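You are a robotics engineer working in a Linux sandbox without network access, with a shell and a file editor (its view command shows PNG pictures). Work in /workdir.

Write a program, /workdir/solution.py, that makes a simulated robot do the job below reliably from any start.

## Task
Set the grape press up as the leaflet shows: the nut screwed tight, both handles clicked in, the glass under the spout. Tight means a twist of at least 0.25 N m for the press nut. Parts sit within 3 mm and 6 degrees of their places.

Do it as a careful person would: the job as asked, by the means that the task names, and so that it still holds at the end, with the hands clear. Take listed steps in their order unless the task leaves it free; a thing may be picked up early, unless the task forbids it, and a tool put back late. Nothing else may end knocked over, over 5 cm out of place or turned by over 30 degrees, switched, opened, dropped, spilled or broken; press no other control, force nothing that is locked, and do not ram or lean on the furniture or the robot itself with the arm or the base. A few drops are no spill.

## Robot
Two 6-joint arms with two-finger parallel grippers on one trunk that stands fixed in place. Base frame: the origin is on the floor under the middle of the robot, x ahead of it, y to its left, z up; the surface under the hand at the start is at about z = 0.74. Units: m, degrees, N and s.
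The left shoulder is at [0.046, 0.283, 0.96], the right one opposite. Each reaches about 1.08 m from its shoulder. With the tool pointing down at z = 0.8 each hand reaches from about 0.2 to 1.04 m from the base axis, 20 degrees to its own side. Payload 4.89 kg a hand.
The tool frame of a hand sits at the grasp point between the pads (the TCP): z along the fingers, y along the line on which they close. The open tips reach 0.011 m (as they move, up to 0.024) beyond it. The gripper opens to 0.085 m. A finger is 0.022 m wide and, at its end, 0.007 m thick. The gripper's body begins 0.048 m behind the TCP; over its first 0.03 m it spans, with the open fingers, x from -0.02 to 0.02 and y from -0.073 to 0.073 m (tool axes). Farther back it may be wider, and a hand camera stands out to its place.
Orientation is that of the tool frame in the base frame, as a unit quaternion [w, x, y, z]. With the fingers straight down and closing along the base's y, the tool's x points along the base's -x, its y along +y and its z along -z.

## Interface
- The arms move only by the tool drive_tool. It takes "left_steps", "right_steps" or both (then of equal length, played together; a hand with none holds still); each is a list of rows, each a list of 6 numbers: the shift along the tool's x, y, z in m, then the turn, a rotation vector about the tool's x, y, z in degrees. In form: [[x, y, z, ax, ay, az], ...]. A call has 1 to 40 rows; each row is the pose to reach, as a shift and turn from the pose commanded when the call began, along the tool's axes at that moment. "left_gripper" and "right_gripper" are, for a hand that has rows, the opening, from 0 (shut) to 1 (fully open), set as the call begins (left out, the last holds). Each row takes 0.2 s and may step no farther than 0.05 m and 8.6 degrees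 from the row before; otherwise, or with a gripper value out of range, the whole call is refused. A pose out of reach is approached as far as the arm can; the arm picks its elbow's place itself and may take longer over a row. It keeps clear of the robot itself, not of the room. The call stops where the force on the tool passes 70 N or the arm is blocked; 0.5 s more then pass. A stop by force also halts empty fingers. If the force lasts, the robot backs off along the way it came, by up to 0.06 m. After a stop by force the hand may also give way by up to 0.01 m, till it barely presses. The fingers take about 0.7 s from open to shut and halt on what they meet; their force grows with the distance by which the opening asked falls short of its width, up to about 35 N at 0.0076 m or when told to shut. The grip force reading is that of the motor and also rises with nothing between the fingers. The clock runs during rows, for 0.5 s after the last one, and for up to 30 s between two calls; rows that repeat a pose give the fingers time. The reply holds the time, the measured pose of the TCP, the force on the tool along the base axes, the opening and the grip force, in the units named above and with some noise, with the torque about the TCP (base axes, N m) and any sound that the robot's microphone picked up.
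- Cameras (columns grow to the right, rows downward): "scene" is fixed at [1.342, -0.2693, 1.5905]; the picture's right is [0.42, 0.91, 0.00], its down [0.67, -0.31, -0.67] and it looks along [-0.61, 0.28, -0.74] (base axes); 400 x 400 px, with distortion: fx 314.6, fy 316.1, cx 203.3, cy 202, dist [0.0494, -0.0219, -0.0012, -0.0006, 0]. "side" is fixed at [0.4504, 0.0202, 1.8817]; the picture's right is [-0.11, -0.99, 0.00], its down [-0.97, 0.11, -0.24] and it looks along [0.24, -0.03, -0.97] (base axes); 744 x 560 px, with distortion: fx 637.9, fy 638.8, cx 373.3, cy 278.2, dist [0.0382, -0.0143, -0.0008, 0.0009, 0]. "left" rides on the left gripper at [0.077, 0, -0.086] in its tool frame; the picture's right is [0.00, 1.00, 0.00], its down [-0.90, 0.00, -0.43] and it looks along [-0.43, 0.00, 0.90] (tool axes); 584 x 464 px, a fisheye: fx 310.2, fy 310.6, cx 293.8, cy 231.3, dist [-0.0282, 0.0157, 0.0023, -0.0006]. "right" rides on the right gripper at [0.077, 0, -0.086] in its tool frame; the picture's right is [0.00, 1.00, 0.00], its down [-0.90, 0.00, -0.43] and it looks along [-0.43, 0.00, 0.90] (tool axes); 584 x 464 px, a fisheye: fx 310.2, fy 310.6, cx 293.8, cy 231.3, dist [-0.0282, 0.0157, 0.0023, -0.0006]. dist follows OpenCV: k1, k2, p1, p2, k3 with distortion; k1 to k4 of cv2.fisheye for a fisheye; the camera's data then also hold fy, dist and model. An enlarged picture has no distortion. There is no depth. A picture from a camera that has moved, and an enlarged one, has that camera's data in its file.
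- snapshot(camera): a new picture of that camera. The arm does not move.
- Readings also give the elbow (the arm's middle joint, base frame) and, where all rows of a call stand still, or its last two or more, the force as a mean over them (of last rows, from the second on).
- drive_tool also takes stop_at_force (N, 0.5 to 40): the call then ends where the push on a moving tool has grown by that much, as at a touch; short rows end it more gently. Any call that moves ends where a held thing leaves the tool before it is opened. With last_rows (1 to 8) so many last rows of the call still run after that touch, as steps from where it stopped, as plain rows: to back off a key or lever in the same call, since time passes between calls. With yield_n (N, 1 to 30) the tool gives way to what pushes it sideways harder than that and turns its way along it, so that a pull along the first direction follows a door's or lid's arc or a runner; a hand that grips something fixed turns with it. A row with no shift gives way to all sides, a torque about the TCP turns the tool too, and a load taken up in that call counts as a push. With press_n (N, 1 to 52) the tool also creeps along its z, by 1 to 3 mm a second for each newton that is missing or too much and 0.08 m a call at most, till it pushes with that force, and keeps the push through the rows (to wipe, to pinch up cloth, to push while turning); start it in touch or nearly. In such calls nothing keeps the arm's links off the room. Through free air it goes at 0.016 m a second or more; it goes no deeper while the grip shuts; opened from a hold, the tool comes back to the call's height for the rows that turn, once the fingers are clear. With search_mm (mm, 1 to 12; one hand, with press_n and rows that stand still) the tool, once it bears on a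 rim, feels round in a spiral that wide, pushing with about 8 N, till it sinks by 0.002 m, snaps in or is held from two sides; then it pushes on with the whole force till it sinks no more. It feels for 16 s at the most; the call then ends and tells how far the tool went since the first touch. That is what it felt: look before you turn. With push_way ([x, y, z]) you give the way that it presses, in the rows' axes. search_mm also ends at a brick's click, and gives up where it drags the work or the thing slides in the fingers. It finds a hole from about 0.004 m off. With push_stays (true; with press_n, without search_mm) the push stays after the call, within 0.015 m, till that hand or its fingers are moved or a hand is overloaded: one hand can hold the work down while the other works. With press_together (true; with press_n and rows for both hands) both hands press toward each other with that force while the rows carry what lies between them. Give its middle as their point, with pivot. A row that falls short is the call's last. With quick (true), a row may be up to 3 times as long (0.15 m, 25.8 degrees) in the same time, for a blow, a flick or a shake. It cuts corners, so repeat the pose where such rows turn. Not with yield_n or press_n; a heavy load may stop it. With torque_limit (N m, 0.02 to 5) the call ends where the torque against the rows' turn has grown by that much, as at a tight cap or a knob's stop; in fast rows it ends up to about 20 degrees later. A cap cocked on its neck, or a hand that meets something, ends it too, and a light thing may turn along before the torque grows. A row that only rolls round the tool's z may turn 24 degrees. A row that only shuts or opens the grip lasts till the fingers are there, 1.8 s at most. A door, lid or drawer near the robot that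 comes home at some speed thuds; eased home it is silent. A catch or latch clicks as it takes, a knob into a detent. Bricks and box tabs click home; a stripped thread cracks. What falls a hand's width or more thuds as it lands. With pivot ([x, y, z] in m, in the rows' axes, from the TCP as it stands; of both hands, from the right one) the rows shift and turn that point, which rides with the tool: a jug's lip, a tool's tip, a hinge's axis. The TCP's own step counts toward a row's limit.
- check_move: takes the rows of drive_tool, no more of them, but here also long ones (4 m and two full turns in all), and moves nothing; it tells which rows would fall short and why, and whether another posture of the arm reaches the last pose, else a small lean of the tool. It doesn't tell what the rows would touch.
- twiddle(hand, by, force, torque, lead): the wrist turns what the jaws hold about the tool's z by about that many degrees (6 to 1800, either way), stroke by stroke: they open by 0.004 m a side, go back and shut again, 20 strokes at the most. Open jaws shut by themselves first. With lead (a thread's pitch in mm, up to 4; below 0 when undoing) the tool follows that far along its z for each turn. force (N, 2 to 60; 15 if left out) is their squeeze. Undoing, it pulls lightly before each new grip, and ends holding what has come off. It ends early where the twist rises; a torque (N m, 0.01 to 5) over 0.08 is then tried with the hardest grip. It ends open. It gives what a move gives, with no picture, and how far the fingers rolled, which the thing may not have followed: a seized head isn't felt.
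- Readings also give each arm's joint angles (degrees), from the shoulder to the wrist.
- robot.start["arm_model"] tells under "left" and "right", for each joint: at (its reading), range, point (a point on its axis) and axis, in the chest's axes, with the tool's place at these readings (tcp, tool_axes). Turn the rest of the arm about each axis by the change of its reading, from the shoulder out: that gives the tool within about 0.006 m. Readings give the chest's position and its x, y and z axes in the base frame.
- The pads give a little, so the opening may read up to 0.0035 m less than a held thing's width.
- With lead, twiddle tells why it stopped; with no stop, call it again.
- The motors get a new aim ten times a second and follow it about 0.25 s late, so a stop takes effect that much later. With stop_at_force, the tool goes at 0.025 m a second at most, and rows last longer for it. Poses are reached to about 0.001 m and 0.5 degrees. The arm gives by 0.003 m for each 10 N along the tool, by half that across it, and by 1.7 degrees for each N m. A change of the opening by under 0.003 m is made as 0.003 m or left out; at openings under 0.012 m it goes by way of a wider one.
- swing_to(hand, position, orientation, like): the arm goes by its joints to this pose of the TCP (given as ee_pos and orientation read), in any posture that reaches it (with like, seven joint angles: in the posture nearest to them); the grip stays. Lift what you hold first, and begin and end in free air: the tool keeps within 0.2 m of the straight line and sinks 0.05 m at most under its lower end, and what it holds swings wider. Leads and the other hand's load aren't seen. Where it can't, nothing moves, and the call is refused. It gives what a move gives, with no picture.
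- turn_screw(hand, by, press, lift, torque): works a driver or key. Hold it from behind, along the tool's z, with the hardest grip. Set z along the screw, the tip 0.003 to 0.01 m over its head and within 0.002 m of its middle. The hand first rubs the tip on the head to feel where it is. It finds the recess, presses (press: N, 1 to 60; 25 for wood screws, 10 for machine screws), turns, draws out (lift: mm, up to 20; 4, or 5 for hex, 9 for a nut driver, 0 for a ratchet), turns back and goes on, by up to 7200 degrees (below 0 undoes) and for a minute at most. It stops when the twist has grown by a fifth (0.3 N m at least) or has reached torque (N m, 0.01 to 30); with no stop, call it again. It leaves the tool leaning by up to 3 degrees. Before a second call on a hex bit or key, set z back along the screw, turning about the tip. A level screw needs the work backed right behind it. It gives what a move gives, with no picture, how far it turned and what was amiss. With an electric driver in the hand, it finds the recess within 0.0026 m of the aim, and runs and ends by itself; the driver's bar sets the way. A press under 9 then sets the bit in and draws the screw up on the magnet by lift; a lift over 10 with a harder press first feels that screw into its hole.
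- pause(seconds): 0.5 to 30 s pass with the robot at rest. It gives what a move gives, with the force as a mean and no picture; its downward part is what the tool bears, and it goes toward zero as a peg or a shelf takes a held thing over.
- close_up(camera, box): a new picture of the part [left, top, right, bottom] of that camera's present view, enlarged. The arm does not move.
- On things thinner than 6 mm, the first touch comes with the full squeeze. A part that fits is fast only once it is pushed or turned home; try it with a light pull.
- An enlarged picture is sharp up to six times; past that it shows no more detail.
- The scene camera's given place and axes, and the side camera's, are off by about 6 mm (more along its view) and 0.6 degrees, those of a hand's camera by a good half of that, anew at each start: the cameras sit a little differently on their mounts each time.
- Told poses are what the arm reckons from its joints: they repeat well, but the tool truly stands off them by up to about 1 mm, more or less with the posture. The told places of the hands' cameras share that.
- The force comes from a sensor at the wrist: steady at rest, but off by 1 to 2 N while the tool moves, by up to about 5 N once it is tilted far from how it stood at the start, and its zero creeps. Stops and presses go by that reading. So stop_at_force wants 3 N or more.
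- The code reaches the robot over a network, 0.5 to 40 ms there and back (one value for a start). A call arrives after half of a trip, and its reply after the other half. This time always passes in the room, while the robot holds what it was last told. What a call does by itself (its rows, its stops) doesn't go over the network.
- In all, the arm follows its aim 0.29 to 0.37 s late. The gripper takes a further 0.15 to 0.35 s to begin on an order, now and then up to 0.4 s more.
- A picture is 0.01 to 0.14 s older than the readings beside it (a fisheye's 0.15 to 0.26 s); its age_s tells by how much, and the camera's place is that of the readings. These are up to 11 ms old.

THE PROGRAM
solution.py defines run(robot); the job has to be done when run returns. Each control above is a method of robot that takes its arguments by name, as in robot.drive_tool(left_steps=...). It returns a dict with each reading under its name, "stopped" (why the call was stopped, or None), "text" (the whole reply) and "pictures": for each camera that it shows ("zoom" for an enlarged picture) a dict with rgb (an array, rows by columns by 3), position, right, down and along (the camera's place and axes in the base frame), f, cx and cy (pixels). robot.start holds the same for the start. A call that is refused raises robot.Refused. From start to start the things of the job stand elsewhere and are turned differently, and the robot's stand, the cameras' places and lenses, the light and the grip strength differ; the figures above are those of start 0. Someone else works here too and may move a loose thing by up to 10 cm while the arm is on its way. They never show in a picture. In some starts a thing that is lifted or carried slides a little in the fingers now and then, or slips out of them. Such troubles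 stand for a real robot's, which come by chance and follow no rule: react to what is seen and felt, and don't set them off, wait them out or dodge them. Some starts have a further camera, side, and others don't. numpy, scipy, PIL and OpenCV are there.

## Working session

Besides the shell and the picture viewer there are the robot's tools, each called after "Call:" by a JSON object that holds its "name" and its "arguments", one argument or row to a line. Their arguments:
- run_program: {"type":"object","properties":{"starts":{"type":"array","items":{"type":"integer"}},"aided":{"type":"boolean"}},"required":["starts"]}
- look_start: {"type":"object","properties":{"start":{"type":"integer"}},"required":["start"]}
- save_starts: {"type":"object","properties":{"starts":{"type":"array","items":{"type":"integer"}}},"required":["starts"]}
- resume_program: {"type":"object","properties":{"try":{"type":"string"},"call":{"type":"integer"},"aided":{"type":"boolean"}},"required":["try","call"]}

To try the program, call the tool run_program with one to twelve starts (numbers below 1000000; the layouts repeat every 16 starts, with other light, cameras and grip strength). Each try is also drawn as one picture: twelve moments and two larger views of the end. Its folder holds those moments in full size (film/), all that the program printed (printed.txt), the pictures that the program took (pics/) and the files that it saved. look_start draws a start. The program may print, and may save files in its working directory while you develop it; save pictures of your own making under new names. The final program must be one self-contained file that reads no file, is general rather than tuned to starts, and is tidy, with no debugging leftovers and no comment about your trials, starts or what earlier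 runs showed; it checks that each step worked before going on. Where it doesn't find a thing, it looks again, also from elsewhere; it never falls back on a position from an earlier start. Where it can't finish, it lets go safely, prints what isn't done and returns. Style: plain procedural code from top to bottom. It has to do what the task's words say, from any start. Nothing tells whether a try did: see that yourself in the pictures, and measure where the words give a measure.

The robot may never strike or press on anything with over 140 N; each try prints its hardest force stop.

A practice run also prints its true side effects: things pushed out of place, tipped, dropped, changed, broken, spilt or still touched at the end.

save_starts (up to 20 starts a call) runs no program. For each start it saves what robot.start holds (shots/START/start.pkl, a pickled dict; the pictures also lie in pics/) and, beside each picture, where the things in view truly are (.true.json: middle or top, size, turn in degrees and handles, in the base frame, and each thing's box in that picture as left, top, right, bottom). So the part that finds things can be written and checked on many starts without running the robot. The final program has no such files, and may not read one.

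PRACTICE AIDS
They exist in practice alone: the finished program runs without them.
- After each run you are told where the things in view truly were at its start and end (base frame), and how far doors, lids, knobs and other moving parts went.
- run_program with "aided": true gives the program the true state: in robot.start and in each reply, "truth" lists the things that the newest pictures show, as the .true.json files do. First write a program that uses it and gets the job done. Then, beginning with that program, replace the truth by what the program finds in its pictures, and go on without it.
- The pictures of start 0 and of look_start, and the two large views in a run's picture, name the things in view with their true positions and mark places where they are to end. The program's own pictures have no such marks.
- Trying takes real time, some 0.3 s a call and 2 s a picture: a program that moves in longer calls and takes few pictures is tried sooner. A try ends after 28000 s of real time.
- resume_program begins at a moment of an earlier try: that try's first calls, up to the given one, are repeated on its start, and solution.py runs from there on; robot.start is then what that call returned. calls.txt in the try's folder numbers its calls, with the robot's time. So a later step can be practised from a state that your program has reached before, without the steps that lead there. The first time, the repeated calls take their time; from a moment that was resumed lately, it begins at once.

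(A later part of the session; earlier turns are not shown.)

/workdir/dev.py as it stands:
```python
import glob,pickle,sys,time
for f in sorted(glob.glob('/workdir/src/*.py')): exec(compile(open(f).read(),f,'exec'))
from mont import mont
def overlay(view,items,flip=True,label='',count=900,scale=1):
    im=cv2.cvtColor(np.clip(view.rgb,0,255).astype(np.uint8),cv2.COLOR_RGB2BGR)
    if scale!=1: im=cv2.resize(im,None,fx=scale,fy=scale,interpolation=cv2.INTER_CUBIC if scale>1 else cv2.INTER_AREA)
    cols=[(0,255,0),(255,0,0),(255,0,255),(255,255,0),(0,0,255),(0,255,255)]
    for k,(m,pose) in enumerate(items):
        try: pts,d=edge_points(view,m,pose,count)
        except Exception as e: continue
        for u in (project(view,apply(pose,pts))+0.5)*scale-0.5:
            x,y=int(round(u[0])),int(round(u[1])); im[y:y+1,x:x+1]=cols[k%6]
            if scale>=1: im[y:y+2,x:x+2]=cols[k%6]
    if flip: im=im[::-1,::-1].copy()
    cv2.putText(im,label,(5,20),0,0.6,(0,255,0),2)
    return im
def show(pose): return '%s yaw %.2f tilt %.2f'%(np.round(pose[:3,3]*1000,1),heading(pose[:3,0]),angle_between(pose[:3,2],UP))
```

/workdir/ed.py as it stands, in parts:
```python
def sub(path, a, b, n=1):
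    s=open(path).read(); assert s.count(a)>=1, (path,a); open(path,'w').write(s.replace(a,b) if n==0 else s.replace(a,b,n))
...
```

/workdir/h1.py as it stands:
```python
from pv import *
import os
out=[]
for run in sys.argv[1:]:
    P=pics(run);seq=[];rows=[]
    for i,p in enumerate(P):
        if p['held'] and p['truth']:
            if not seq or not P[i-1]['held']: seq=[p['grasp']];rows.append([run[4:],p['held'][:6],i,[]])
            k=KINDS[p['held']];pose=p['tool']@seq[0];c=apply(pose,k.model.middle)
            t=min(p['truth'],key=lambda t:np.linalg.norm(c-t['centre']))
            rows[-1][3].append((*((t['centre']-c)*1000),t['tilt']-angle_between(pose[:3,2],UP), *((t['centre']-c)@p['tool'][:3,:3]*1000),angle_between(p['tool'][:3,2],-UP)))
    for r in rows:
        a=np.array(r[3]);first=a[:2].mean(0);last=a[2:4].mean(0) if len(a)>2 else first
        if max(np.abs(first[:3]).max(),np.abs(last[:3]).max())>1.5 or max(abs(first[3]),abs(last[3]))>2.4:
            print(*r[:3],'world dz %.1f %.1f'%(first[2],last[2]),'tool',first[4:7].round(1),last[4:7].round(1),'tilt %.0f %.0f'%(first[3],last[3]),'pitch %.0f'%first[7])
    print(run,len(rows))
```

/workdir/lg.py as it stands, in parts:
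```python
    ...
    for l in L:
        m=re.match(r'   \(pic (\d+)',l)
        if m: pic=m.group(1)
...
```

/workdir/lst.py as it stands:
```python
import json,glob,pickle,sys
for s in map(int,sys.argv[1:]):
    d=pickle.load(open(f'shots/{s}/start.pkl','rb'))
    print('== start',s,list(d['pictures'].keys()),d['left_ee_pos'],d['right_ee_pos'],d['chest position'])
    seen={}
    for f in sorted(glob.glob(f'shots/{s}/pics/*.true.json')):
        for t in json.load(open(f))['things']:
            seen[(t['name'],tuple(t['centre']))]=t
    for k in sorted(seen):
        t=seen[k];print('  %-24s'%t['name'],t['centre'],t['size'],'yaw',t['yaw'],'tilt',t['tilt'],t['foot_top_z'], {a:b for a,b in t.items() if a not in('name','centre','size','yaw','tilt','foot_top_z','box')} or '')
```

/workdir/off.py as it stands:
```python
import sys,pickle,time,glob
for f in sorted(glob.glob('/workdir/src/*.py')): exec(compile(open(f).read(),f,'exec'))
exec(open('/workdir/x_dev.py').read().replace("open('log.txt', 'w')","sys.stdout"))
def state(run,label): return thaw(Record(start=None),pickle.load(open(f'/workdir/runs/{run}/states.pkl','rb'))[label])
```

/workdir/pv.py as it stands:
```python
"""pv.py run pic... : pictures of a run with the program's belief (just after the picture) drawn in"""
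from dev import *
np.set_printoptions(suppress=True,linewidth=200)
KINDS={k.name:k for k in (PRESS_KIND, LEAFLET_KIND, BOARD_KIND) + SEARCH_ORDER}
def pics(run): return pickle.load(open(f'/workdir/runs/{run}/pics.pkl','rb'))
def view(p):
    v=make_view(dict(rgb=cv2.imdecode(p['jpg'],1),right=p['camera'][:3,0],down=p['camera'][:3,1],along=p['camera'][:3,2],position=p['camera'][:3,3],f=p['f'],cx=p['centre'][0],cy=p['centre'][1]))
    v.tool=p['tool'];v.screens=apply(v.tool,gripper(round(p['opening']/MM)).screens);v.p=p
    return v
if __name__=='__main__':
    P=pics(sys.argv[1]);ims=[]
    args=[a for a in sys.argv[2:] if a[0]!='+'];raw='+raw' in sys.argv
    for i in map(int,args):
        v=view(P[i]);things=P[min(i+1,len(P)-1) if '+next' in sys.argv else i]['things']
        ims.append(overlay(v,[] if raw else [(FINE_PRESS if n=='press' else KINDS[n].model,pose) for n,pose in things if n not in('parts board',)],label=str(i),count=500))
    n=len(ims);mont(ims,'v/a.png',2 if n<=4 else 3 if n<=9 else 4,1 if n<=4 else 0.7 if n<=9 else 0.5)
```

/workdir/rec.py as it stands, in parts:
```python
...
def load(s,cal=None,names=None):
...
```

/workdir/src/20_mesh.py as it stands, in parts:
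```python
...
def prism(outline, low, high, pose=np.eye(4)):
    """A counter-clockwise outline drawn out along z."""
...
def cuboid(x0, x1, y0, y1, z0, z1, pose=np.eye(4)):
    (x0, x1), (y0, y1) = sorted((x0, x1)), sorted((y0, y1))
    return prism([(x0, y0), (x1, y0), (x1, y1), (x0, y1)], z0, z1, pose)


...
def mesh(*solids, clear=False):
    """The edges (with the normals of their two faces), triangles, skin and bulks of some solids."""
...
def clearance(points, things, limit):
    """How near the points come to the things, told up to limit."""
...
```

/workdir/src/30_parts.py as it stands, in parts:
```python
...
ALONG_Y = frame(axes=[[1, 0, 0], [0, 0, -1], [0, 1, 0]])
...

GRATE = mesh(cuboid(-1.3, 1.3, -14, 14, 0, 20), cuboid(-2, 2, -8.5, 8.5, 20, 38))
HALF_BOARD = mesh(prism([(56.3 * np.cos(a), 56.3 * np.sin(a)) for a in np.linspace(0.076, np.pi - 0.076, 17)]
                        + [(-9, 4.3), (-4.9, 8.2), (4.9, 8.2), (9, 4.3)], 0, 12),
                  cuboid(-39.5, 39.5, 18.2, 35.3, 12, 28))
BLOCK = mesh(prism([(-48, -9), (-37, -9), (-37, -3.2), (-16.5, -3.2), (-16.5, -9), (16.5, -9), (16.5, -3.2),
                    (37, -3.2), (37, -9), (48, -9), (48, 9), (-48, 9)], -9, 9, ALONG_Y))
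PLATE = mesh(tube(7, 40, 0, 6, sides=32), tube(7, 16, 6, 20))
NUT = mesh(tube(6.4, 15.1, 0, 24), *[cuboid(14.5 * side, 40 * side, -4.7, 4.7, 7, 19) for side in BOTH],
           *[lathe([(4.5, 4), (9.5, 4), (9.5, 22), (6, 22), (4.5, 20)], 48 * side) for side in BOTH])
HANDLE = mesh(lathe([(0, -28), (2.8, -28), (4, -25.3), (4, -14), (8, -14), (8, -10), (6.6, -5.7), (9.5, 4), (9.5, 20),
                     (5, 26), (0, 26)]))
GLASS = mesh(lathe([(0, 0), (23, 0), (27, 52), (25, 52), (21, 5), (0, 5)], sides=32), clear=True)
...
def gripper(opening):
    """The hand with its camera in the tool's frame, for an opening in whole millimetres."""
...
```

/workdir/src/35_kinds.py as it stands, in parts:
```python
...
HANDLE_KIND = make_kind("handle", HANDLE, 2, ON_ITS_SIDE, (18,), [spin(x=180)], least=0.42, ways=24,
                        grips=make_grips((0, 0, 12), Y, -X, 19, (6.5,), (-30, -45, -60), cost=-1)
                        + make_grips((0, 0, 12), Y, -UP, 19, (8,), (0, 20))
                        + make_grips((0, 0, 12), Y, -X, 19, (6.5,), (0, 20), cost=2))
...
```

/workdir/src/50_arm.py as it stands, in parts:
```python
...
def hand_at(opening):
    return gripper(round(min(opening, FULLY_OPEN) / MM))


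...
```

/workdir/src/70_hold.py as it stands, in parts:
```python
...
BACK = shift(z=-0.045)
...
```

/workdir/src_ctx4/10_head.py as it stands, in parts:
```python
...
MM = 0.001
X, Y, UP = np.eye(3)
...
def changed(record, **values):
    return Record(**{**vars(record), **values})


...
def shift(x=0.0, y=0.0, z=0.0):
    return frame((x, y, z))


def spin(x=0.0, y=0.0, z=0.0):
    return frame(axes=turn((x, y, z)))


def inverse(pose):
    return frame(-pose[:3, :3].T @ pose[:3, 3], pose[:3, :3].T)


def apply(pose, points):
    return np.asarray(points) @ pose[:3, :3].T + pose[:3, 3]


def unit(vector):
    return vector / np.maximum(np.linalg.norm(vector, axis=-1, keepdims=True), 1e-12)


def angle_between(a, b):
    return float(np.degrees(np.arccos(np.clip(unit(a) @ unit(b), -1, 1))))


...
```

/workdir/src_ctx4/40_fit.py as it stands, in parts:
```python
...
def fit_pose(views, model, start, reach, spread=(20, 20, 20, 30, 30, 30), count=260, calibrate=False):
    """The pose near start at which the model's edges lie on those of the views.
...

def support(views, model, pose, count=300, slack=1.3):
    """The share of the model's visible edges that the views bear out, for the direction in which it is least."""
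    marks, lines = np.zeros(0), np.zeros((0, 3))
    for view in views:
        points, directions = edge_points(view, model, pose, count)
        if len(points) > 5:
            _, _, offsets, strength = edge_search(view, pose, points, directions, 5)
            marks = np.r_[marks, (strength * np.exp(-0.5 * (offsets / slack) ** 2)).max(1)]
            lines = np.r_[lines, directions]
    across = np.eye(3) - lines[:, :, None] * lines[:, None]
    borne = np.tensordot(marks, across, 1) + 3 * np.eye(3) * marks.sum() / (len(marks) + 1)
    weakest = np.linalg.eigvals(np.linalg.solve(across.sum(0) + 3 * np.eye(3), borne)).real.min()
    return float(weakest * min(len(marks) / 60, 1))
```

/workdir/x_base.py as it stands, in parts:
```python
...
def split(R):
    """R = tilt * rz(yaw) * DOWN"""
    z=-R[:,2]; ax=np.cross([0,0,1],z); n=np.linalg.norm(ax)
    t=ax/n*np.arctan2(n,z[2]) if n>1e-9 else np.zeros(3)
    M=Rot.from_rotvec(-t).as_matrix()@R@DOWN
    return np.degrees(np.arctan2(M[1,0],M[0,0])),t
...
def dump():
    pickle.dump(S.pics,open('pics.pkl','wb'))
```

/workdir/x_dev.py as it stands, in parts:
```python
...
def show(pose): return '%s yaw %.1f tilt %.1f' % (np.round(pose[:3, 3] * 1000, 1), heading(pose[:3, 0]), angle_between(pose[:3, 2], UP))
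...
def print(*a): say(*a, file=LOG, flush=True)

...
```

```bash
cd /workdir && export OMP_NUM_THREADS=1 && grep -n -B3 "refit notched block \[886.5" runs/019_start22/log.txt | head -8; grep -n -B3 "refit notched block \[806.4" runs/019_start22/log.txt | head; grep "^found" runs/019_start22/log.txt | head -22; python lst.py 6 | cut -c1-150
```

```text
275-holds right 0 16
276-   (pic 114 call 290 t=596) 
277-   (pic 115 call 292 t=598) 
278:refit notched block [886.5 295.4 748.7] yaw 78.7 tilt 0.6 0.57 [0.56 0.59]
--
287-== STATE setback3 call 298 t 617.4 real 476 cpu 64
288-   (pic 118 call 300 t=622) 
289-   (pic 119 call 302 t=624) 
270-found notched block [806.1 447.3 761. ] yaw 159.8 tilt 91.0 0.72
271-   (pic 112 call 285 t=582) 
272-   (pic 113 call 287 t=587) 
273:refit notched block [806.4 448.3 761.2] yaw 159.7 tilt 94.4 0.52 [0.51 0.51]
found press [731.4 134.3 739.5] yaw -89.7 tilt 0.1 0.61
found leaflet [('[931.7 294.6 738.9] yaw -5.6 tilt 0.1', 0.48)]
found press [731.2 134.6 739.7] yaw -90.6 tilt 0.0 0.61
found press [730.7 136.9 739.6] yaw -90.9 tilt 0.0 0.51
found leaflet [('[927.7 293.8 739.9] yaw -3.6 tilt 0.1', 0.43)]
found parts board [('[722.1 391.7 738.2] yaw 178.9 tilt 0.1', 0.82), ('[ 736.4 -192.8  737.5] yaw -179.7 tilt 0.2', 0.58)]
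found half round board [590.6 336.3 752.7] yaw -91.1 tilt 1.1 0.79
found half round board [ 590.1 -103.8  752.1] yaw -147.0 tilt 0.8 0.75
found thrust plate [619.2 469.1 752. ] yaw 2.0 tilt 0.2 0.76
found nut [ 894.6 -244.   745.5] yaw 111.9 tilt 23.8 0.65
found stand [743.3 471.6 752.2] yaw 0.3 tilt 0.0 0.81
found stand [812.4 420.3 752.2] yaw 0.8 tilt 0.0 0.79
found notched block [ 854.5 -109.   760.1] yaw 130.7 tilt 2.5 0.73
found notched block [816.4 469.9 760.8] yaw 145.1 tilt 0.9 0.71
found notched block [ 706.3 -179.9  760.4] yaw 74.9 tilt 0.6 0.66
found notched block [884.9 295.3 748.8] yaw 78.9 tilt 94.0 0.64
found grate's holder [ 736.8 -262.   751. ] yaw 90.6 tilt 0.0 0.66
found handle [794.3 370.3 761.2] yaw -19.1 tilt 90.4 0.69
found handle [821.  318.2 761.3] yaw -28.3 tilt 91.0 0.69
found glass [ 602.8 -259.7  752.2] yaw 0.9 tilt 0.6 0.6
found notched block [806.1 447.3 761. ] yaw 159.8 tilt 91.0 0.72
== start 6 ['scene', 'right', 'left', 'side'] [0.588, 0.3804, 1.0895] [0.6577, -0.2303, 1.0573] [-0.0, -0.0001, 0.9601]
  brass grate              [0.737, -0.262, 0.771] [0.004, 0.028, 0.038] yaw -90.0 tilt 0 [0.752, 0.79] 
  dark press parts board   [0.737, -0.192, 0.752] [0.26, 0.29, 0.024] yaw -90.0 tilt 0 [0.74, 0.764] 
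  grape press              [0.73, 0.1, 0.853] [0.27, 0.19, 0.226] yaw -90.0 tilt 0 [0.74, 0.965] 
  half round board         [0.607, -0.129, 0.766] [0.113, 0.052, 0.028] yaw -147.0 tilt 0 [0.752, 0.78] 
  half round board         [0.621, 0.336, 0.766] [0.113, 0.052, 0.028] yaw -91.0 tilt 0 [0.752, 0.78] 
  notched block            [0.707, -0.18, 0.761] [0.096, 0.018, 0.018] yaw 75.0 tilt 0 [0.752, 0.77] 
  notched block            [0.816, 0.47, 0.761] [0.096, 0.018, 0.018] yaw 145.0 tilt 0 [0.752, 0.77] 
  notched block            [0.854, -0.109, 0.761] [0.096, 0.018, 0.018] yaw 131.0 tilt 0 [0.752, 0.77] 
  notched block            [0.885, 0.295, 0.749] [0.096, 0.018, 0.018] yaw -101.0 tilt 90 [0.74, 0.758] 
  pale press parts board   [0.721, 0.392, 0.754] [0.26, 0.29, 0.028] yaw -91.0 tilt 0 [0.74, 0.768] 
  press handle             [0.795, 0.37, 0.761] [0.019, 0.019, 0.054] yaw 89.0 tilt 90 [0.751, 0.772] 
  press handle             [0.822, 0.318, 0.761] [0.019, 0.019, 0.054] yaw 76.0 tilt 90 [0.751, 0.772] 
  press nut                [0.9, -0.243, 0.758] [0.115, 0.03, 0.024] yaw -68.0 tilt 24 [0.733, 0.782] 
  tasting glass            [0.603, -0.26, 0.778] [0.054, 0.054, 0.052] yaw 37.0 tilt 0 [0.752, 0.804] 
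  thrust plate             [0.619, 0.469, 0.762] [0.08, 0.08, 0.02] yaw -115.0 tilt 0 [0.752, 0.772] 
```

```bash
cd /workdir && export OMP_NUM_THREADS=1 && python pv.py 019_start22 112 113 114 115 +next
```

```text
(no output)
```

View /workdir/v/a.png

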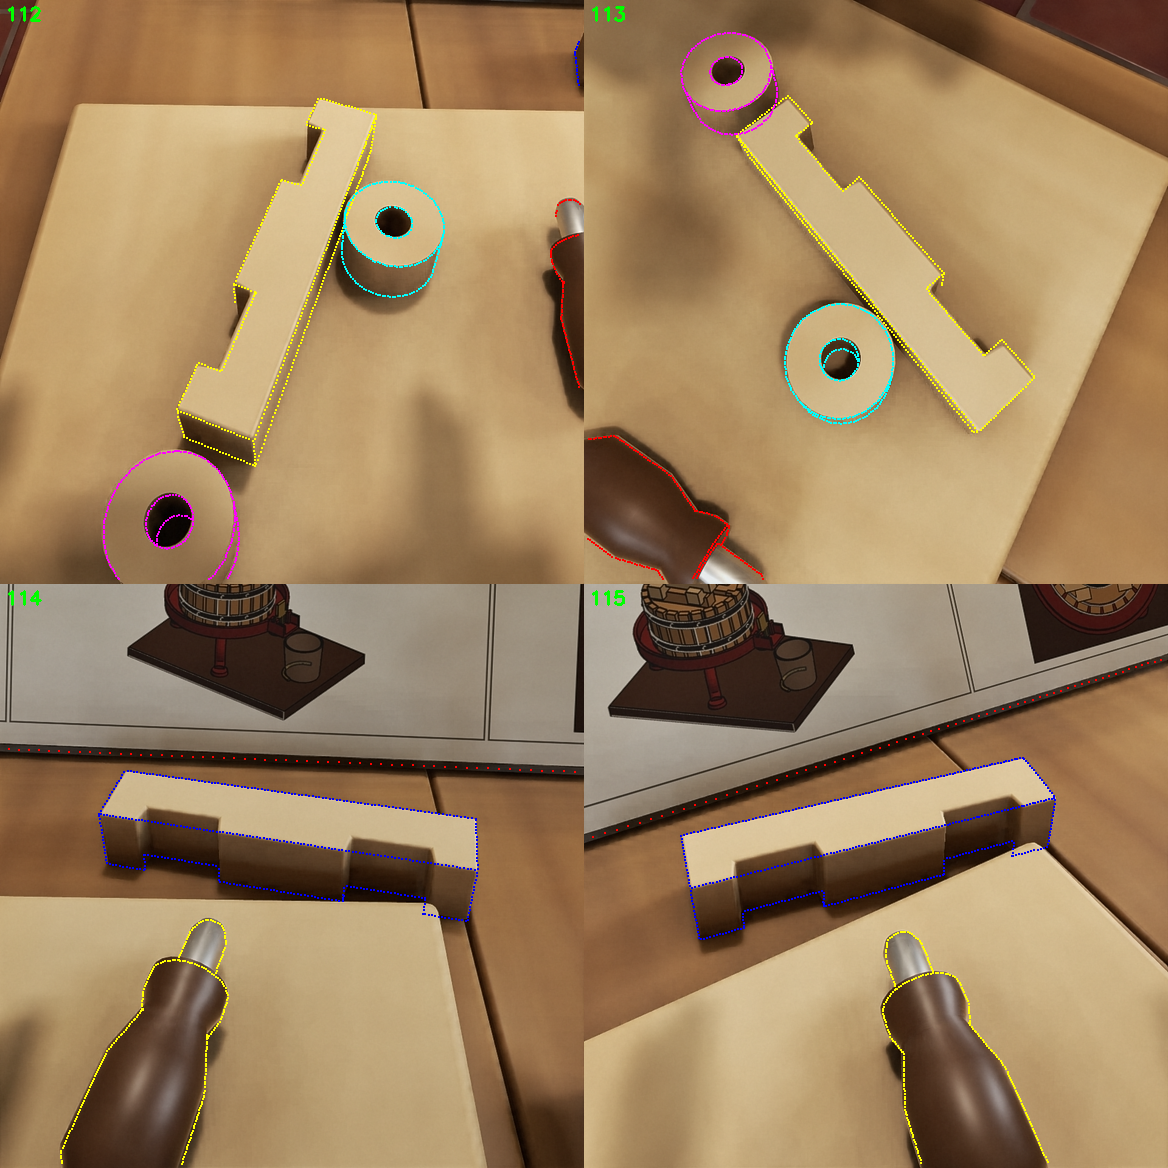

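```bash
cd /workdir && export OMP_NUM_THREADS=1 && ls runs | tr '\n' ' ' | tail -c 600; python h1.py $(ls runs | grep -E "^01[6-9]") 2>&1 | cut -c1-170
```

```text
002_start0 003_start0 004_start0 005_start0 006_start0 007_start0 008_start0 008_start6 009_start0 009_start1 009_start2 009_start3 009_start4 009_start5 009_start6 009_start7 010_start10 010_start11 010_start12 010_start13 010_start14 010_start15 010_start8 010_start9 011_start0 011_start1 011_start2 011_start6 012_start0 013_start0 014_start0 015_start0 016_start0 016_start1 016_start2 016_start3 017_start0 018_start0 019_start16 019_start17 019_start18 019_start19 019_start20 019_start21 019_start22 019_start23 start0 glass 221 world dz -0.3 -0.3 tool [ 0.3 -0.4  0.3] [ 1.1 -0.5  0.3] tilt 1 6 pitch 0
016_start0 12
start1 notche 59 world dz -1.4 -0.8 tool [ 0.7 -0.4  1.4] [1.5 0.6 0.8] tilt 2 2 pitch 0
start1 nut 104 world dz -1.1 -1.5 tool [-0.2 -0.5  1.1] [ 0.1 -0.4  1.5] tilt 1 1 pitch 0
start1 handle 113 world dz -0.6 -0.8 tool [-0.7  0.7  2.4] [-0.2  0.1  2.1] tilt 1 -0 pitch 60
016_start1 10
start2 handle 104 world dz -0.5 -0.5 tool [-0.6  0.2  2.1] [-0.5 -0.1  1.9] tilt -0 -0 pitch 60
start2 handle 123 world dz 1.0 16.8 tool [-5.2  1.   6.8] [-18.4   0.4  -1.8] tilt 27 58 pitch 60
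start2 handle 134 world dz -0.3 14.4 tool [ 1.8 -0.4 -2.7] [-11.4   0.2 -11.4] tilt 11 -5 pitch 60
016_start2 12
016_start3 6
017_start0 0
start0 handle 19 world dz -7.1 -6.6 tool [-0.2  0.3  7.1] [-0.1 -0.5  6.6] tilt 1 -1 pitch 0
start0 handle 26 world dz -8.2 -8.9 tool [-0.6 -0.2  8.2] [-0.3 -0.1  8.9] tilt -0 -0 pitch 0
start0 handle 33 world dz -8.0 -8.2 tool [-0.2  0.4  8. ] [-0.6 -0.1  8.2] tilt -0 -1 pitch 0
018_start0 5
019_start16 12
019_start17 1
start18 nut 143 world dz 1.1 1.9 tool [-1.3 -0.3 -1.1] [-0.4 -0.4 -1.9] tilt 180 180 pitch 0
019_start18 10
019_start19 10
start20 grate 48 world dz -0.2 -0.7 tool [ 0.8 -0.   0.2] [0.8 0.4 0.7] tilt 3 3 pitch 0
start20 nut 120 world dz -1.6 -1.6 tool [ 0.9 -0.4  1.3] [0.8 0.2 1.4] tilt 1 1 pitch 24
start20 handle 142 world dz -0.5 -1.0 tool [ 0.2 -0.8  1.4] [-0.4  0.   1.4] tilt 3 -3 pitch 60
019_start20 13
start21 notche 75 world dz 1.8 1.4 tool [-0.6 -0.3 -1.8] [-0.8 -0.7 -1.4] tilt -0 -0 pitch 0
start21 notche 93 world dz -1.4 -0.7 tool [1.6 0.1 1.4] [1.3 0.6 0.7] tilt 2 -0 pitch 0
start21 handle 137 world dz -1.6 -1.5 tool [0.5 0.8 2.3] [0.4 0.2 2.3] tilt 1 1 pitch 60
019_start21 12
start22 notche 61 world dz 1.0 1.6 tool [ 0.  -0.5 -1. ] [ 0.  -0.1 -1.6] tilt -0 0 pitch 0
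start22 notche 70 world dz 1.5 2.2 tool [ 0.1  0.  -1.5] [-0.6 -0.5 -2.2] tilt 1 0 pitch 15
start22 notche 155 world dz -2.3 -2.3 tool [-0.1  1.1  2.3] [-0.4  1.4  2.3] tilt 90 86 pitch 0
019_start22 8
019_start23 10
```

```bash
cd /workdir && export OMP_NUM_THREADS=1 && cat > held2.py <<'E'
from pv import *
import os
def held_sets():
    if os.path.exists('held2.pkl'): return pickle.load(open('held2.pkl','rb'))
    out=[]
    for run in sorted(r for r in os.listdir('runs') if r[:3]>='019'):
        P=pics(run)
        for i,p in enumerate(P):
            if p['held'] and not P[i-1]['held']:
                out.append((run,i,p))
    pickle.dump(out,open('held2.pkl','wb'));return out
def own(p):
    v=view(p);return [changed(v,camera=inverse(p['tool'])@p['camera'],screens=gripper(round(p['opening']/MM)).screens)]
def block(s):
    return mesh(prism([(-48+s, -9+s), (-37-s, -9+s), (-37-s, -3.2+s), (-16.5+s, -3.2+s), (-16.5+s, -9+s), (16.5-s, -9+s), (16.5-s, -3.2+s),
                    (37+s, -3.2+s), (37+s, -9+s), (48-s, -9+s), (48-s, 9-s), (-48+s, 9-s)], -9+s, 9-s, ALONG_Y))
def grate(s): return mesh(cuboid(-1.3, 1.3, -14+s, 14-s, s, 20), cuboid(-2+s, 2-s, -8.5+s, 8.5-s, 20, 38-s))
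def half(s): return mesh(prism([((56.3-s) * np.cos(a), (56.3-s) * np.sin(a)) for a in np.linspace(0.076, np.pi - 0.076, 17)]
                        + [(-9, 4.3), (-4.9, 8.2), (4.9, 8.2), (9, 4.3)], 0, 12),
                  cuboid(-39.5+s, 39.5-s, 18.2+s, 35.3-s, 12, 28-s))
if __name__=='__main__':
    S=held_sets()
    for name,make,ss in (('notched block',block,(0,0.15,0.3,0.45)),('brass',grate,(0,)),('grate',grate,(-0.2,0,0.2,0.4)),('half round board',half,(-0.2,0,0.2,0.4)),
        ('thrust plate',lambda s:PLATE,(0,)),('nut',lambda s:NUT,(0,)),('handle',lambda s:HANDLE,(0,)),('glass',lambda s:GLASS,(0,))):
        for s in ss:
            m=make(s);R=[]
            for run,i,p in S:
                if p['held']!=name: continue
                o=own(p);g=p['grasp']
                kept=fit_pose(o,m,g,0.001,(0.1,0.3,0.1,0.3,0.5,1));slid=fit_pose(o,m,g,0.002,(2,0.5,2,0.5,4,1.5))
                at=apply(inverse(g),(0,0,0.01));d=(apply(slid,at)-apply(g,at))*1000;ray=unit(apply(g,at)-o[0].camera[:3,3])
                R.append((d@ray,d@np.cross(Y,ray),support(o,m,kept,slack=2.5),support(o,m,slid,slack=2.5)))
            if R: R=np.array(R);print(name,s,len(R),'along/cross/kept/slid mean',R.mean(0).round(2),'sd',R.std(0).round(2),'min',R.min(0).round(2))
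E
python held2.py
```

```text
notched block 0 30 along/cross/kept/slid mean [0.97 0.05 0.74 0.84] sd [1.07 0.76 0.11 0.08] min [-1.02 -1.79  0.48  0.6 ]
notched block 0.15 30 along/cross/kept/slid mean [-0.03 -0.15  0.73  0.84] sd [0.9  0.71 0.1  0.06] min [-1.88 -1.82  0.45  0.7 ]
notched block 0.3 30 along/cross/kept/slid mean [-0.73 -0.34  0.73  0.83] sd [0.97 0.67 0.09 0.05] min [-3.37 -1.69  0.49  0.72]
notched block 0.45 30 along/cross/kept/slid mean [-1.6  -0.48  0.7   0.81] sd [1.21 0.76 0.08 0.05] min [-4.79 -1.78  0.49  0.71]
grate -0.2 9 along/cross/kept/slid mean [ 2.5  -0.08  0.57  0.72] sd [2.06 0.49 0.06 0.04] min [-1.64 -1.18  0.47  0.66]
grate 0 9 along/cross/kept/slid mean [1.38 0.15 0.66 0.74] sd [0.73 0.26 0.06 0.03] min [ 0.45 -0.14  0.55  0.67]
grate 0.2 9 along/cross/kept/slid mean [-1.78  0.16  0.71  0.76] sd [0.83 0.29 0.06 0.03] min [-2.94 -0.18  0.57  0.71]
grate 0.4 9 along/cross/kept/slid mean [-2.16 -0.07  0.69  0.76] sd [1.3  0.44 0.03 0.02] min [-4.09 -0.75  0.64  0.72]
half round board -0.2 14 along/cross/kept/slid mean [1.08 0.08 0.77 0.84] sd [0.69 0.59 0.09 0.03] min [ 0.09 -1.12  0.56  0.79]
half round board 0 14 along/cross/kept/slid mean [ 0.38 -0.03  0.79  0.83] sd [0.69 0.54 0.08 0.04] min [-0.52 -1.18  0.56  0.77]
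half round board 0.2 14 along/cross/kept/slid mean [-0.26  0.    0.78  0.82] sd [0.68 0.65 0.06 0.04] min [-1.41 -1.36  0.6   0.75]
half round board 0.4 14 along/cross/kept/slid mean [-0.95 -0.18  0.75  0.79] sd [0.53 0.5  0.06 0.04] min [-1.91 -1.52  0.58  0.69]
thrust plate 0 6 along/cross/kept/slid mean [0.32 0.25 0.53 0.57] sd [0.34 0.44 0.08 0.08] min [ 0.03 -0.52  0.39  0.43]
nut 0 6 along/cross/kept/slid mean [-0.31 -0.02  0.71  0.72] sd [0.13 0.33 0.03 0.04] min [-0.53 -0.48  0.67  0.66]
handle 0 8 along/cross/kept/slid mean [0.34 0.06 0.62 0.74] sd [0.44 0.51 0.1  0.05] min [-0.36 -0.65  0.47  0.67]
glass 0 3 along/cross/kept/slid mean [ 1.01 -0.16  0.58  0.6 ] sd [0.48 0.07 0.01 0.01] min [ 0.38 -0.26  0.57  0.59]
```

```bash
cd /workdir && export OMP_NUM_THREADS=1 && cat > t2.py <<'E'
from held2 import *
S=held_sets()
M={'notched block':block(0.15),'grate':grate(0.1),'half round board':half(0.1),'thrust plate':PLATE,'nut':NUT,'handle':HANDLE,'glass':GLASS}
for pr in [None,(0.1,0.3,0.1,0.3,0.5,1),(0.1,0.3,0.3,0.3,0.5,1),(0.2,0.3,0.3,0.3,1,1),(0.3,0.3,0.5,0.3,1,1),(0.5,0.5,0.5,0.3,1,1),(2,0.5,2,0.5,4,1.5)]:
    R={}
    for run,i,p in S:
        m=M[p['held']];g=p['grasp'];o=own(p)
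        if pr: g=fit_pose(o,m,g,0.002,pr)
        pose=p['tool']@g;c=apply(pose,m.middle)
        t=min(p['truth'],key=lambda t:np.linalg.norm(c-t['centre']))
        if t['tilt']>30: continue
        d=(t['centre']-c)*1000
        R.setdefault(p['held'][:5],[]).append((np.hypot(*d[:2]),d[2],angle_between(pose[:3,2],UP)-t['tilt']))
    A=np.concatenate(list(R.values()))
    print(pr,'all',np.sqrt((A**2).mean(0)).round(2),np.abs(A).max(0).round(1),' '.join('%s %s'%(k,np.sqrt((np.array(v)**2).mean(0)).round(1)) for k,v in R.items()))
E
python t2.py
```

```text
None all [0.8  0.74 1.04] [1.9 1.8 2.8] grate [0.8 0.7 1.5] half  [0.7 0.6 1. ] notch [0.8 0.8 1.1] thrus [0.8 0.4 0.3] nut [0.5 0.8 0.5] handl [1.1 0.7 1.1] glass [0.7 0.8 0.4]
(0.1, 0.3, 0.1, 0.3, 0.5, 1) all [0.81 0.72 0.93] [1.9 1.8 2.7] grate [0.8 0.7 1.4] half  [0.8 0.7 0.9] notch [0.8 0.8 1. ] thrus [0.6 0.4 0.5] nut [0.6 0.8 0.4] handl [1.1 0.6 0.7] glass [0.7 0.8 0.3]
(0.1, 0.3, 0.3, 0.3, 0.5, 1) all [0.8  0.7  0.92] [1.7 1.6 2.7] grate [0.8 0.8 1.4] half  [0.8 0.7 0.9] notch [0.8 0.7 1. ] thrus [0.6 0.3 0.4] nut [0.6 0.8 0.5] handl [1.  0.6 0.7] glass [0.7 0.8 0.3]
(0.2, 0.3, 0.3, 0.3, 1, 1) all [0.79 0.69 0.86] [1.8 1.7 2.7] grate [0.9 0.8 1.4] half  [0.8 0.7 0.8] notch [0.8 0.7 0.9] thrus [0.5 0.2 0.4] nut [0.6 0.8 0.5] handl [1.  0.5 0.4] glass [0.7 0.8 0.3]
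(0.3, 0.3, 0.5, 0.3, 1, 1) all [0.76 0.7  0.82] [1.7 1.7 2.1] grate [0.9 1.  1.1] half  [0.8 0.7 0.8] notch [0.8 0.7 0.9] thrus [0.5 0.2 0.3] nut [0.6 0.7 0.6] handl [0.8 0.5 0.3] glass [0.7 0.8 0.3]
(0.5, 0.5, 0.5, 0.3, 1, 1) all [0.74 0.65 0.81] [1.6 1.7 2.1] grate [0.9 0.8 1.2] half  [0.8 0.6 0.8] notch [0.7 0.7 0.9] thrus [0.5 0.2 0.3] nut [0.6 0.7 0.5] handl [0.8 0.5 0.3] glass [0.6 0.9 0.5]
(2, 0.5, 2, 0.5, 4, 1.5) all [0.82 0.72 0.98] [2.  2.  3.1] grate [1.  0.8 1.8] half  [0.8 0.6 0.7] notch [0.9 0.8 1. ] thrus [0.6 0.2 0.7] nut [0.6 0.8 0.6] handl [0.8 0.5 0.2] glass [0.9 1.1 0.7]
```

```bash
cd /workdir && export OMP_NUM_THREADS=1 && cat > t1.py <<'E'
from off import *
import pickle
job=state('019_start23','setback3')
arm=job.arms[0]
P=pickle.load(open('runs/019_start23/pics.pkl','rb'))
part=[p for p in job.parts if p.kind is HANDLE_KIND and not p.seat][0]
tool=P[132]['tool']@inverse(BACK)
print(tool.round(3))
for n,pose in P[132]['things']:
    if n in('handle','stand','parts board'): print(n,show(pose))
for name,things in [(t.kind.name if t.kind else 'table',[t]) for t in job.things if t.pose is not None and t is not part]:
        c=[round(clearance(apply(tool@shift(z=-d*MM),hand_at(0.031).skin),things,0.02)*1000,1) for d in (0,5,10,15,20,30)]
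        if min(c)<10: print('   ',name,c)
print([ (t['name'],t['centre']) for t in P[132]['truth']])
E
python t1.py
```

```text
[[ 0.763 -0.162  0.625  0.863]
 [-0.539 -0.694  0.478  0.224]
 [ 0.356 -0.701 -0.617  0.776]
 [ 0.     0.     0.     1.   ]]
handle [765.1 -53.3 980.2] yaw 151.1 tilt 0.0
handle [884. 234. 762.] yaw -103.3 tilt 89.9
stand [869.9 261.4 751.8] yaw -0.0 tilt 0.0
stand [800.1 311.6 751.6] yaw 0.5 tilt 0.0
parts board [ 745.1 -344.2  738.2] yaw 3.1 tilt 0.2
parts board [502.6 248.4 737.7] yaw 90.0 tilt 0.1
    table [np.float64(1.3), np.float64(4.3), np.float64(7.4), np.float64(10.5), np.float64(13.6), np.float64(19.8)]
    stand [np.float64(0.4), np.float64(3.5), np.float64(6.8), np.float64(10.9), np.float64(15.3), 20.0]
[('grape press', [0.687, -0.035, 0.853]), ('half round board', [0.719, -0.002, 0.884]), ('half round board', [0.723, -0.063, 0.884]), ('notched block', [0.75, -0.031, 0.902]), ('notched block', [0.722, -0.006, 0.915]), ('notched block', [0.696, -0.035, 0.902]), ('notched block', [0.725, -0.059, 0.915]), ('thrust plate', [0.722, -0.033, 0.934]), ('brass grate', [0.63, -0.038, 0.837]), ('tasting glass', [0.638, -0.459, 0.778]), ('press nut', [0.722, -0.033, 0.956]), ('press handle', [0.885, 0.234, 0.762]), ('press handle', [0.765, -0.053, 0.979]), ('pale press parts board', [0.78, 0.232, 0.754]), ('press leaflet', [1.074, 0.136, 0.873])]
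```

```bash
cd /workdir && export OMP_NUM_THREADS=1 && grep -h "found parts board" runs/019*/log.txt; python - <<'E'
import pickle,json,glob,numpy as np
for s in range(16):
    f=sorted(glob.glob(f'shots/{s}/pics/*scene*.true.json'))
    T=json.load(open(f[0])); T=T if isinstance(T,list) else T.get('things',T)
    print(s,[(t['name'][:5],t.get('centre') or t.get('middle'),t['yaw'] if 'yaw' in t else t.get('turn')) for t in T if 'parts board' in t['name']])
E
```

```text
found parts board [('[785.6 277.5 737.1] yaw 0.4 tilt 0.2', 0.56), ('[ 779.9 -282.4  737.5] yaw -179.9 tilt 0.1', 0.53)]
found parts board [('[730.6 232.5 738.7] yaw -179.9 tilt 0.2', 0.8), ('[ 743.2 -331.3  737.4] yaw 174.4 tilt 0.1', 0.72)]
found parts board [('[ 664.6 -229.3  737.5] yaw 177.3 tilt 0.0', 0.57), ('[679.4 331.7 737.3] yaw 0.1 tilt 0.2', 0.51)]
found parts board [('[ 630.6 -183.1  738. ] yaw -0.1 tilt 0.2', 0.79), ('[630.2 380.9 737.6] yaw 179.9 tilt 0.2', 0.64)]
found parts board [('[ 778.7 -291.2  738.1] yaw 0.6 tilt 0.2', 0.62), ('[767.9 295.1 738.4] yaw 179.3 tilt 0.1', 0.57)]
found parts board [('[ 729.1 -331.5  737.5] yaw -0.2 tilt 0.2', 0.64), ('[739.7 237.3 738.1] yaw 177.0 tilt 0.3', 0.63)]
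found parts board [('[722.1 391.7 738.2] yaw 178.9 tilt 0.1', 0.82), ('[ 736.4 -192.8  737.5] yaw -179.7 tilt 0.2', 0.58)]
found parts board [('[ 745.1 -344.2  738.2] yaw 3.1 tilt 0.2', 0.72), ('[502.6 248.4 737.7] yaw 90.0 tilt 0.1', 0.49)]
0 [('pale ', [0.785, 0.278, 0.754], -89.0), ('dark ', [0.78, -0.282, 0.752], -90.0)]
1 [('pale ', [0.73, 0.232, 0.754], -90.0), ('dark ', [0.743, -0.332, 0.752], -96.0)]
2 [('dark ', [0.665, -0.229, 0.752], -93.0), ('pale ', [0.68, 0.332, 0.754], -90.0)]
3 [('pale ', [0.63, 0.382, 0.754], -90.0), ('dark ', [0.63, -0.182, 0.752], -90.0)]
4 [('pale ', [0.768, 0.295, 0.754], -91.0)]
5 [('pale ', [0.739, 0.239, 0.754], -93.0), ('dark ', [0.73, -0.332, 0.752], -90.0)]
6 [('dark ', [0.737, -0.192, 0.752], -90.0), ('pale ', [0.721, 0.392, 0.754], -91.0)]
7 [('dark ', [0.745, -0.342, 0.752], -87.0), ('pale ', [0.78, 0.232, 0.754], -90.0)]
8 [('dark ', [0.725, -0.226, 0.752], -85.0)]
9 [('pale ', [0.66, 0.244, 0.754], -91.0), ('dark ', [0.677, -0.338, 0.752], -88.0)]
10 [('pale ', [0.726, 0.233, 0.754], -90.0), ('dark ', [0.746, -0.336, 0.752], -90.0)]
11 [('dark ', [0.624, -0.231, 0.752], -94.0), ('pale ', [0.609, 0.352, 0.754], -91.0)]
12 [('dark ', [0.708, -0.37, 0.752], -88.0), ('pale ', [0.73, 0.174, 0.754], -91.0)]
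13 [('pale ', [0.613, 0.394, 0.754], -88.0), ('dark ', [0.63, -0.182, 0.752], -90.0)]
14 [('dark ', [0.665, -0.344, 0.752], -92.0), ('pale ', [0.68, 0.232, 0.754], -90.0)]
15 [('dark ', [0.63, -0.332, 0.752], -90.0), ('pale ', [0.614, 0.237, 0.754], -89.0)]
```

```bash
cd /workdir && export OMP_NUM_THREADS=1 && cp -r src src_ctx5 && cat ed.py && python - <<'E'
from ed import *
sub('src/30_parts.py','''GRATE = mesh(cuboid(-1.3, 1.3, -14, 14, 0, 20), cuboid(-2, 2, -8.5, 8.5, 20, 38))
HALF_BOARD = mesh(prism([(56.3 * np.cos(a), 56.3 * np.sin(a)) for a in''','''GRATE = mesh(cuboid(-1.3, 1.3, -13.9, 13.9, 0.1, 20), cuboid(-1.9, 1.9, -8.4, 8.4, 20, 37.9))
HALF_BOARD = mesh(prism([(56.2 * np.cos(a), 56.2 * np.sin(a)) for a in''')
sub('src/30_parts.py','cuboid(-39.5, 39.5, 18.2, 35.3, 12, 28))','cuboid(-39.4, 39.4, 18.3, 35.2, 12, 27.9))')
sub('src/30_parts.py','''BLOCK = mesh(prism([(-48, -9), (-37, -9), (-37, -3.2), (-16.5, -3.2), (-16.5, -9), (16.5, -9), (16.5, -3.2),
                    (37, -3.2), (37, -9), (48, -9), (48, 9), (-48, 9)], -9, 9, ALONG_Y))''','''NOTCHED_END = [(16.35, -8.85), (16.35, -3.05), (37.15, -3.05), (37.15, -8.85), (47.85, -8.85), (47.85, 8.85)]
BLOCK = mesh(prism(NOTCHED_END + [(-x, z) for x, z in NOTCHED_END[::-1]], -8.85, 8.85, ALONG_Y))''')
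sub('src/40_fit.py','''def support(views, model, pose, count=300, slack=1.3):
    """The share of the model's visible edges that the views bear out, for the direction in which it is least."""
    marks''','''def edge_marks(views, model, pose, count, slack):
    """For points on the model's visible edges: how well the views bear them out (0 to 1), and their directions."""
    marks''')
sub('src/40_fit.py','''            lines = np.r_[lines, directions]
''','''            lines = np.r_[lines, directions]
    return marks, lines


def evidence(views, model, pose):
    """The length of the edges that the views bear out, less some for those that they don't."""
    return (edge_marks(views, model, pose, 3000, 1.6)[0] - 0.3).sum()


def support(views, model, pose, count=300, slack=1.3):
    """The share of the model's visible edges that the views bear out, for the direction in which it is least."""
    marks, lines = edge_marks(views, model, pose, count, slack)
''')
E
cat > refits.py <<'E'
from pv import *
import re,os
def cases(runs):
    for run in runs:
        P=pics(run);idx=[];fresh=False
        for l in open(f'runs/{run}/log.txt'):
            m=re.match(r'   \(pic (\d+)',l)
            if m:
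                if not fresh: idx=[]
                idx.append(int(m.group(1)));fresh=True
            else:
                fresh=False
                m=re.match(r'refit (.*?) \[(.*?)\] yaw (\S+) tilt (\S+) (\S+)',l)
                if m and idx and idx[-1]+1<len(P):
                    name=m.group(1);at=np.array(m.group(2).split(),float)/1000
                    th=[(n,p) for n,p in P[idx[-1]+1]['things']]
                    mine=[p for n,p in th if n==name and np.linalg.norm(p[:3,3]-at)<0.002]
                    if not mine: continue
                    k=KINDS[name];pose=mine[0];c=apply(pose,k.model.middle)
                    cov=np.concatenate([np.zeros((0,3,3))]+[apply(p,KINDS[n].model.triangles) for n,p in th if p is not pose and n not in('parts board','glass') and np.linalg.norm(apply(p,KINDS[n].model.middle)-c)<0.12+k.model.radius+KINDS[n].model.radius])
                    T=P[idx[-1]]['truth'] or []
                    t=min(T,key=lambda t:np.linalg.norm(c-t['centre']),default=None)
                    yield run,idx[-4:],k,pose,(lambda:[changed(v,screens=np.concatenate([v.screens,cov])) for v in (view(P[i]) for i in idx[-4:])]),t
def about(z,**a): return shift(z=z*MM)@spin(**a)@shift(z=-z*MM)
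TW={'notched block':[spin(x=90*k) for k in(1,2,3)],'nut':[about(13,x=180)],'thrust plate':[about(3,x=180)],'half round board':[about(6,y=180)],'glass':[about(26,x=180)],'handle':[spin(x=180)],'grate':[about(19,x=180)]}
if __name__=='__main__':
    seen=set()
    for run,idx,k,pose,views,t in cases(sys.argv[1:]):
        key=(run,k.name,tuple((pose[:3,3]*200).round()),round(pose[2,2]))
        if key in seen: continue
        seen.add(key);V=views();out=[]
        for tw in [np.eye(4)]+TW[k.name]:
            p=fit_pose(V,k.model,pose@tw,0.005,(5,5,5,10,10,10));out.append((support(V,k.model,p),evidence(V,k.model,p),angle_between(p[:3,2],UP)))
        out=np.array(out);ok=np.abs(out[:,2]-t['tilt'])<20
        rs=out[ok,0].max(initial=0)/out[~ok,0].max(initial=1e-9);re_=out[~ok,1].max(initial=0)/out[ok,1].max(initial=1e-9)
        if not ok.all(): print(run[4:],idx,k.name[:7],'z%.0f'%(pose[2,3]*1000),'true',t['tilt'],'wrong/right support %.2f evidence %.2f'%(1/rs,re_), out[:,1].round().tolist() if re_>0.8 else '')
E
python refits.py 019_start16 019_start18 019_start22 019_start20 > o1.txt & python refits.py 019_start19 019_start21 019_start23 > o2.txt; wait; cat o1.txt o2.txt | wc -l;  cat o1.txt o2.txt | awk '{for(i=1;i<=NF;i++) if($i=="support") s=$(i+1); else if ($i=="evidence") e=$(i+1); if (s>0.9||e>0.8) print}'
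```

```text
def sub(path, a, b, n=1):
    s=open(path).read(); assert s.count(a)>=1, (path,a); open(path,'w').write(s.replace(a,b) if n==0 else s.replace(a,b,n))
def cut(path, start, end, new):
    """replace from start up to (not including) end; end None = to the end of the file"""
    s=open(path).read(); i=s.index(start); j=len(s) if end is None else s.index(end,i+1); open(path,'w').write(s[:i]+new+s[j:])
153
start16 [29, 30] grate z753 true 0 wrong/right support 0.51 evidence 1.02 [209.0, 213.0]
start16 [36, 37] grate z817 true 4 wrong/right support 0.87 evidence 0.94 [133.0, 124.0]
start16 [38, 39] half ro z747 true 10 wrong/right support 1.03 evidence 0.61 
start16 [45, 46] half ro z870 true 0 wrong/right support 1.07 evidence 0.47 
start16 [47, 48] half ro z752 true 13 wrong/right support 1.13 evidence 0.69 
start16 [72, 73] notched z903 true 0 wrong/right support 0.78 evidence 0.92 [335.0, 303.0, 229.0, 308.0]
start16 [81, 82] notched z760 true 0 wrong/right support 0.79 evidence 0.84 [470.0, 331.0, 237.0, 393.0]
start16 [106, 107] thrust  z924 true 0 wrong/right support 1.06 evidence 0.81 [533.0, 434.0]
start18 [38, 39] half ro z752 true 0 wrong/right support 1.04 evidence 0.57 
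start18 [45, 46] half ro z870 true 0 wrong/right support 1.06 evidence 0.55 
start18 [47, 48] half ro z750 true 10 wrong/right support 0.97 evidence 0.59 
start18 [72, 73] notched z761 true 180 wrong/right support 0.95 evidence 0.66 
start18 [103, 104] thrust  z752 true 0 wrong/right support 0.96 evidence 0.70 
start18 [110, 111] thrust  z752 true 0 wrong/right support 0.96 evidence 0.73 
start18 [124, 125] thrust  z752 true 0 wrong/right support 0.94 evidence 0.70 
start18 [131, 132] thrust  z924 true 0 wrong/right support 1.05 evidence 0.81 [499.0, 402.0]
start18 [140, 141] nut z750 true 180 wrong/right support 0.83 evidence 0.87 [578.0, 661.0]
start18 [149, 150] nut z942 true 180 wrong/right support 0.92 evidence 0.92 [503.0, 547.0]
start18 [156, 157] grate z817 true 3 wrong/right support 0.90 evidence 1.05 [84.0, 88.0]
start18 [171, 172] nut z942 true 180 wrong/right support 0.90 evidence 0.88 [478.0, 544.0]
start22 [38, 39] half ro z752 true 0 wrong/right support 0.91 evidence 0.58 
start22 [47, 48] half ro z752 true 0 wrong/right support 1.01 evidence 0.62 
start22 [56, 57] notched z749 true 90 wrong/right support 1.01 evidence 0.76 
start22 [112, 113] notched z761 true 90 wrong/right support 0.92 evidence 0.82 [509.0, 418.0, 269.0, 236.0]
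start22 [128, 129] notched z761 true 90 wrong/right support 0.88 evidence 0.82 [556.0, 455.0, 330.0, 406.0]
start22 [152, 153] notched z760 true 90 wrong/right support 1.02 evidence 0.93 [420.0, 257.0, 314.0, 454.0]
start22 [167, 168] notched z920 true 90 wrong/right support 0.91 evidence 0.78 
start20 [36, 37] grate z818 true 9 wrong/right support 0.82 evidence 0.92 [127.0, 117.0]
start20 [52, 53] grate z818 true 0 wrong/right support 0.78 evidence 0.97 [107.0, 104.0]
start20 [54, 55] half ro z753 true 0 wrong/right support 0.99 evidence 0.58 
start20 [61, 62] half ro z871 true 0 wrong/right support 0.92 evidence 0.56 
start20 [63, 64] half ro z753 true 0 wrong/right support 1.05 evidence 0.66 
start20 [108, 109] thrust  z747 true 10 wrong/right support 0.92 evidence 0.65 
start20 [115, 116] thrust  z924 true 0 wrong/right support 1.01 evidence 0.78 
start19 [29, 30] grate z753 true 0 wrong/right support 0.94 evidence 0.67 
start19 [36, 37] grate z818 true 5 wrong/right support 0.81 evidence 1.12 [103.0, 116.0]
start19 [38, 39] half ro z753 true 0 wrong/right support 0.99 evidence 0.51 
start19 [45, 46] half ro z870 true 0 wrong/right support 1.04 evidence 0.59 
start19 [47, 48] half ro z740 true 0 wrong/right support 0.93 evidence 0.57 
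start19 [92, 93] thrust  z752 true 0 wrong/right support 0.97 evidence 0.73 
start19 [99, 100] thrust  z923 true 0 wrong/right support 1.13 evidence 0.84 [388.0, 325.0]
start21 [29, 30] grate z751 true 0 wrong/right support 0.58 evidence 1.13 [172.0, 193.0]
start21 [38, 39] half ro z738 true 20 wrong/right support 1.04 evidence 0.59 
start21 [45, 46] half ro z750 true 11 wrong/right support 1.05 evidence 0.62 
start21 [52, 53] half ro z870 true 0 wrong/right support 0.94 evidence 0.57 
start21 [54, 55] half ro z740 true 0 wrong/right support 1.09 evidence 0.65 
start21 [99, 100] thrust  z751 true 15 wrong/right support 1.00 evidence 0.74 
start21 [106, 107] thrust  z925 true 0 wrong/right support 1.02 evidence 0.81 [459.0, 372.0]
start21 [108, 109] nut z752 true 0 wrong/right support 0.91 evidence 0.75 
start23 [38, 39] half ro z752 true 0 wrong/right support 1.05 evidence 0.59 
start23 [45, 46] half ro z870 true 0 wrong/right support 0.98 evidence 0.46 
start23 [47, 48] half ro z753 true 0 wrong/right support 1.07 evidence 0.54 
start23 [92, 93] thrust  z752 true 17 wrong/right support 0.99 evidence 0.76 
start23 [99, 100] thrust  z925 true 0 wrong/right support 1.04 evidence 0.70 
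```

```bash
cd /workdir && export OMP_NUM_THREADS=1 && python pv.py 019_start18 140 141 133 134 +raw
```

```text
(no output)
```

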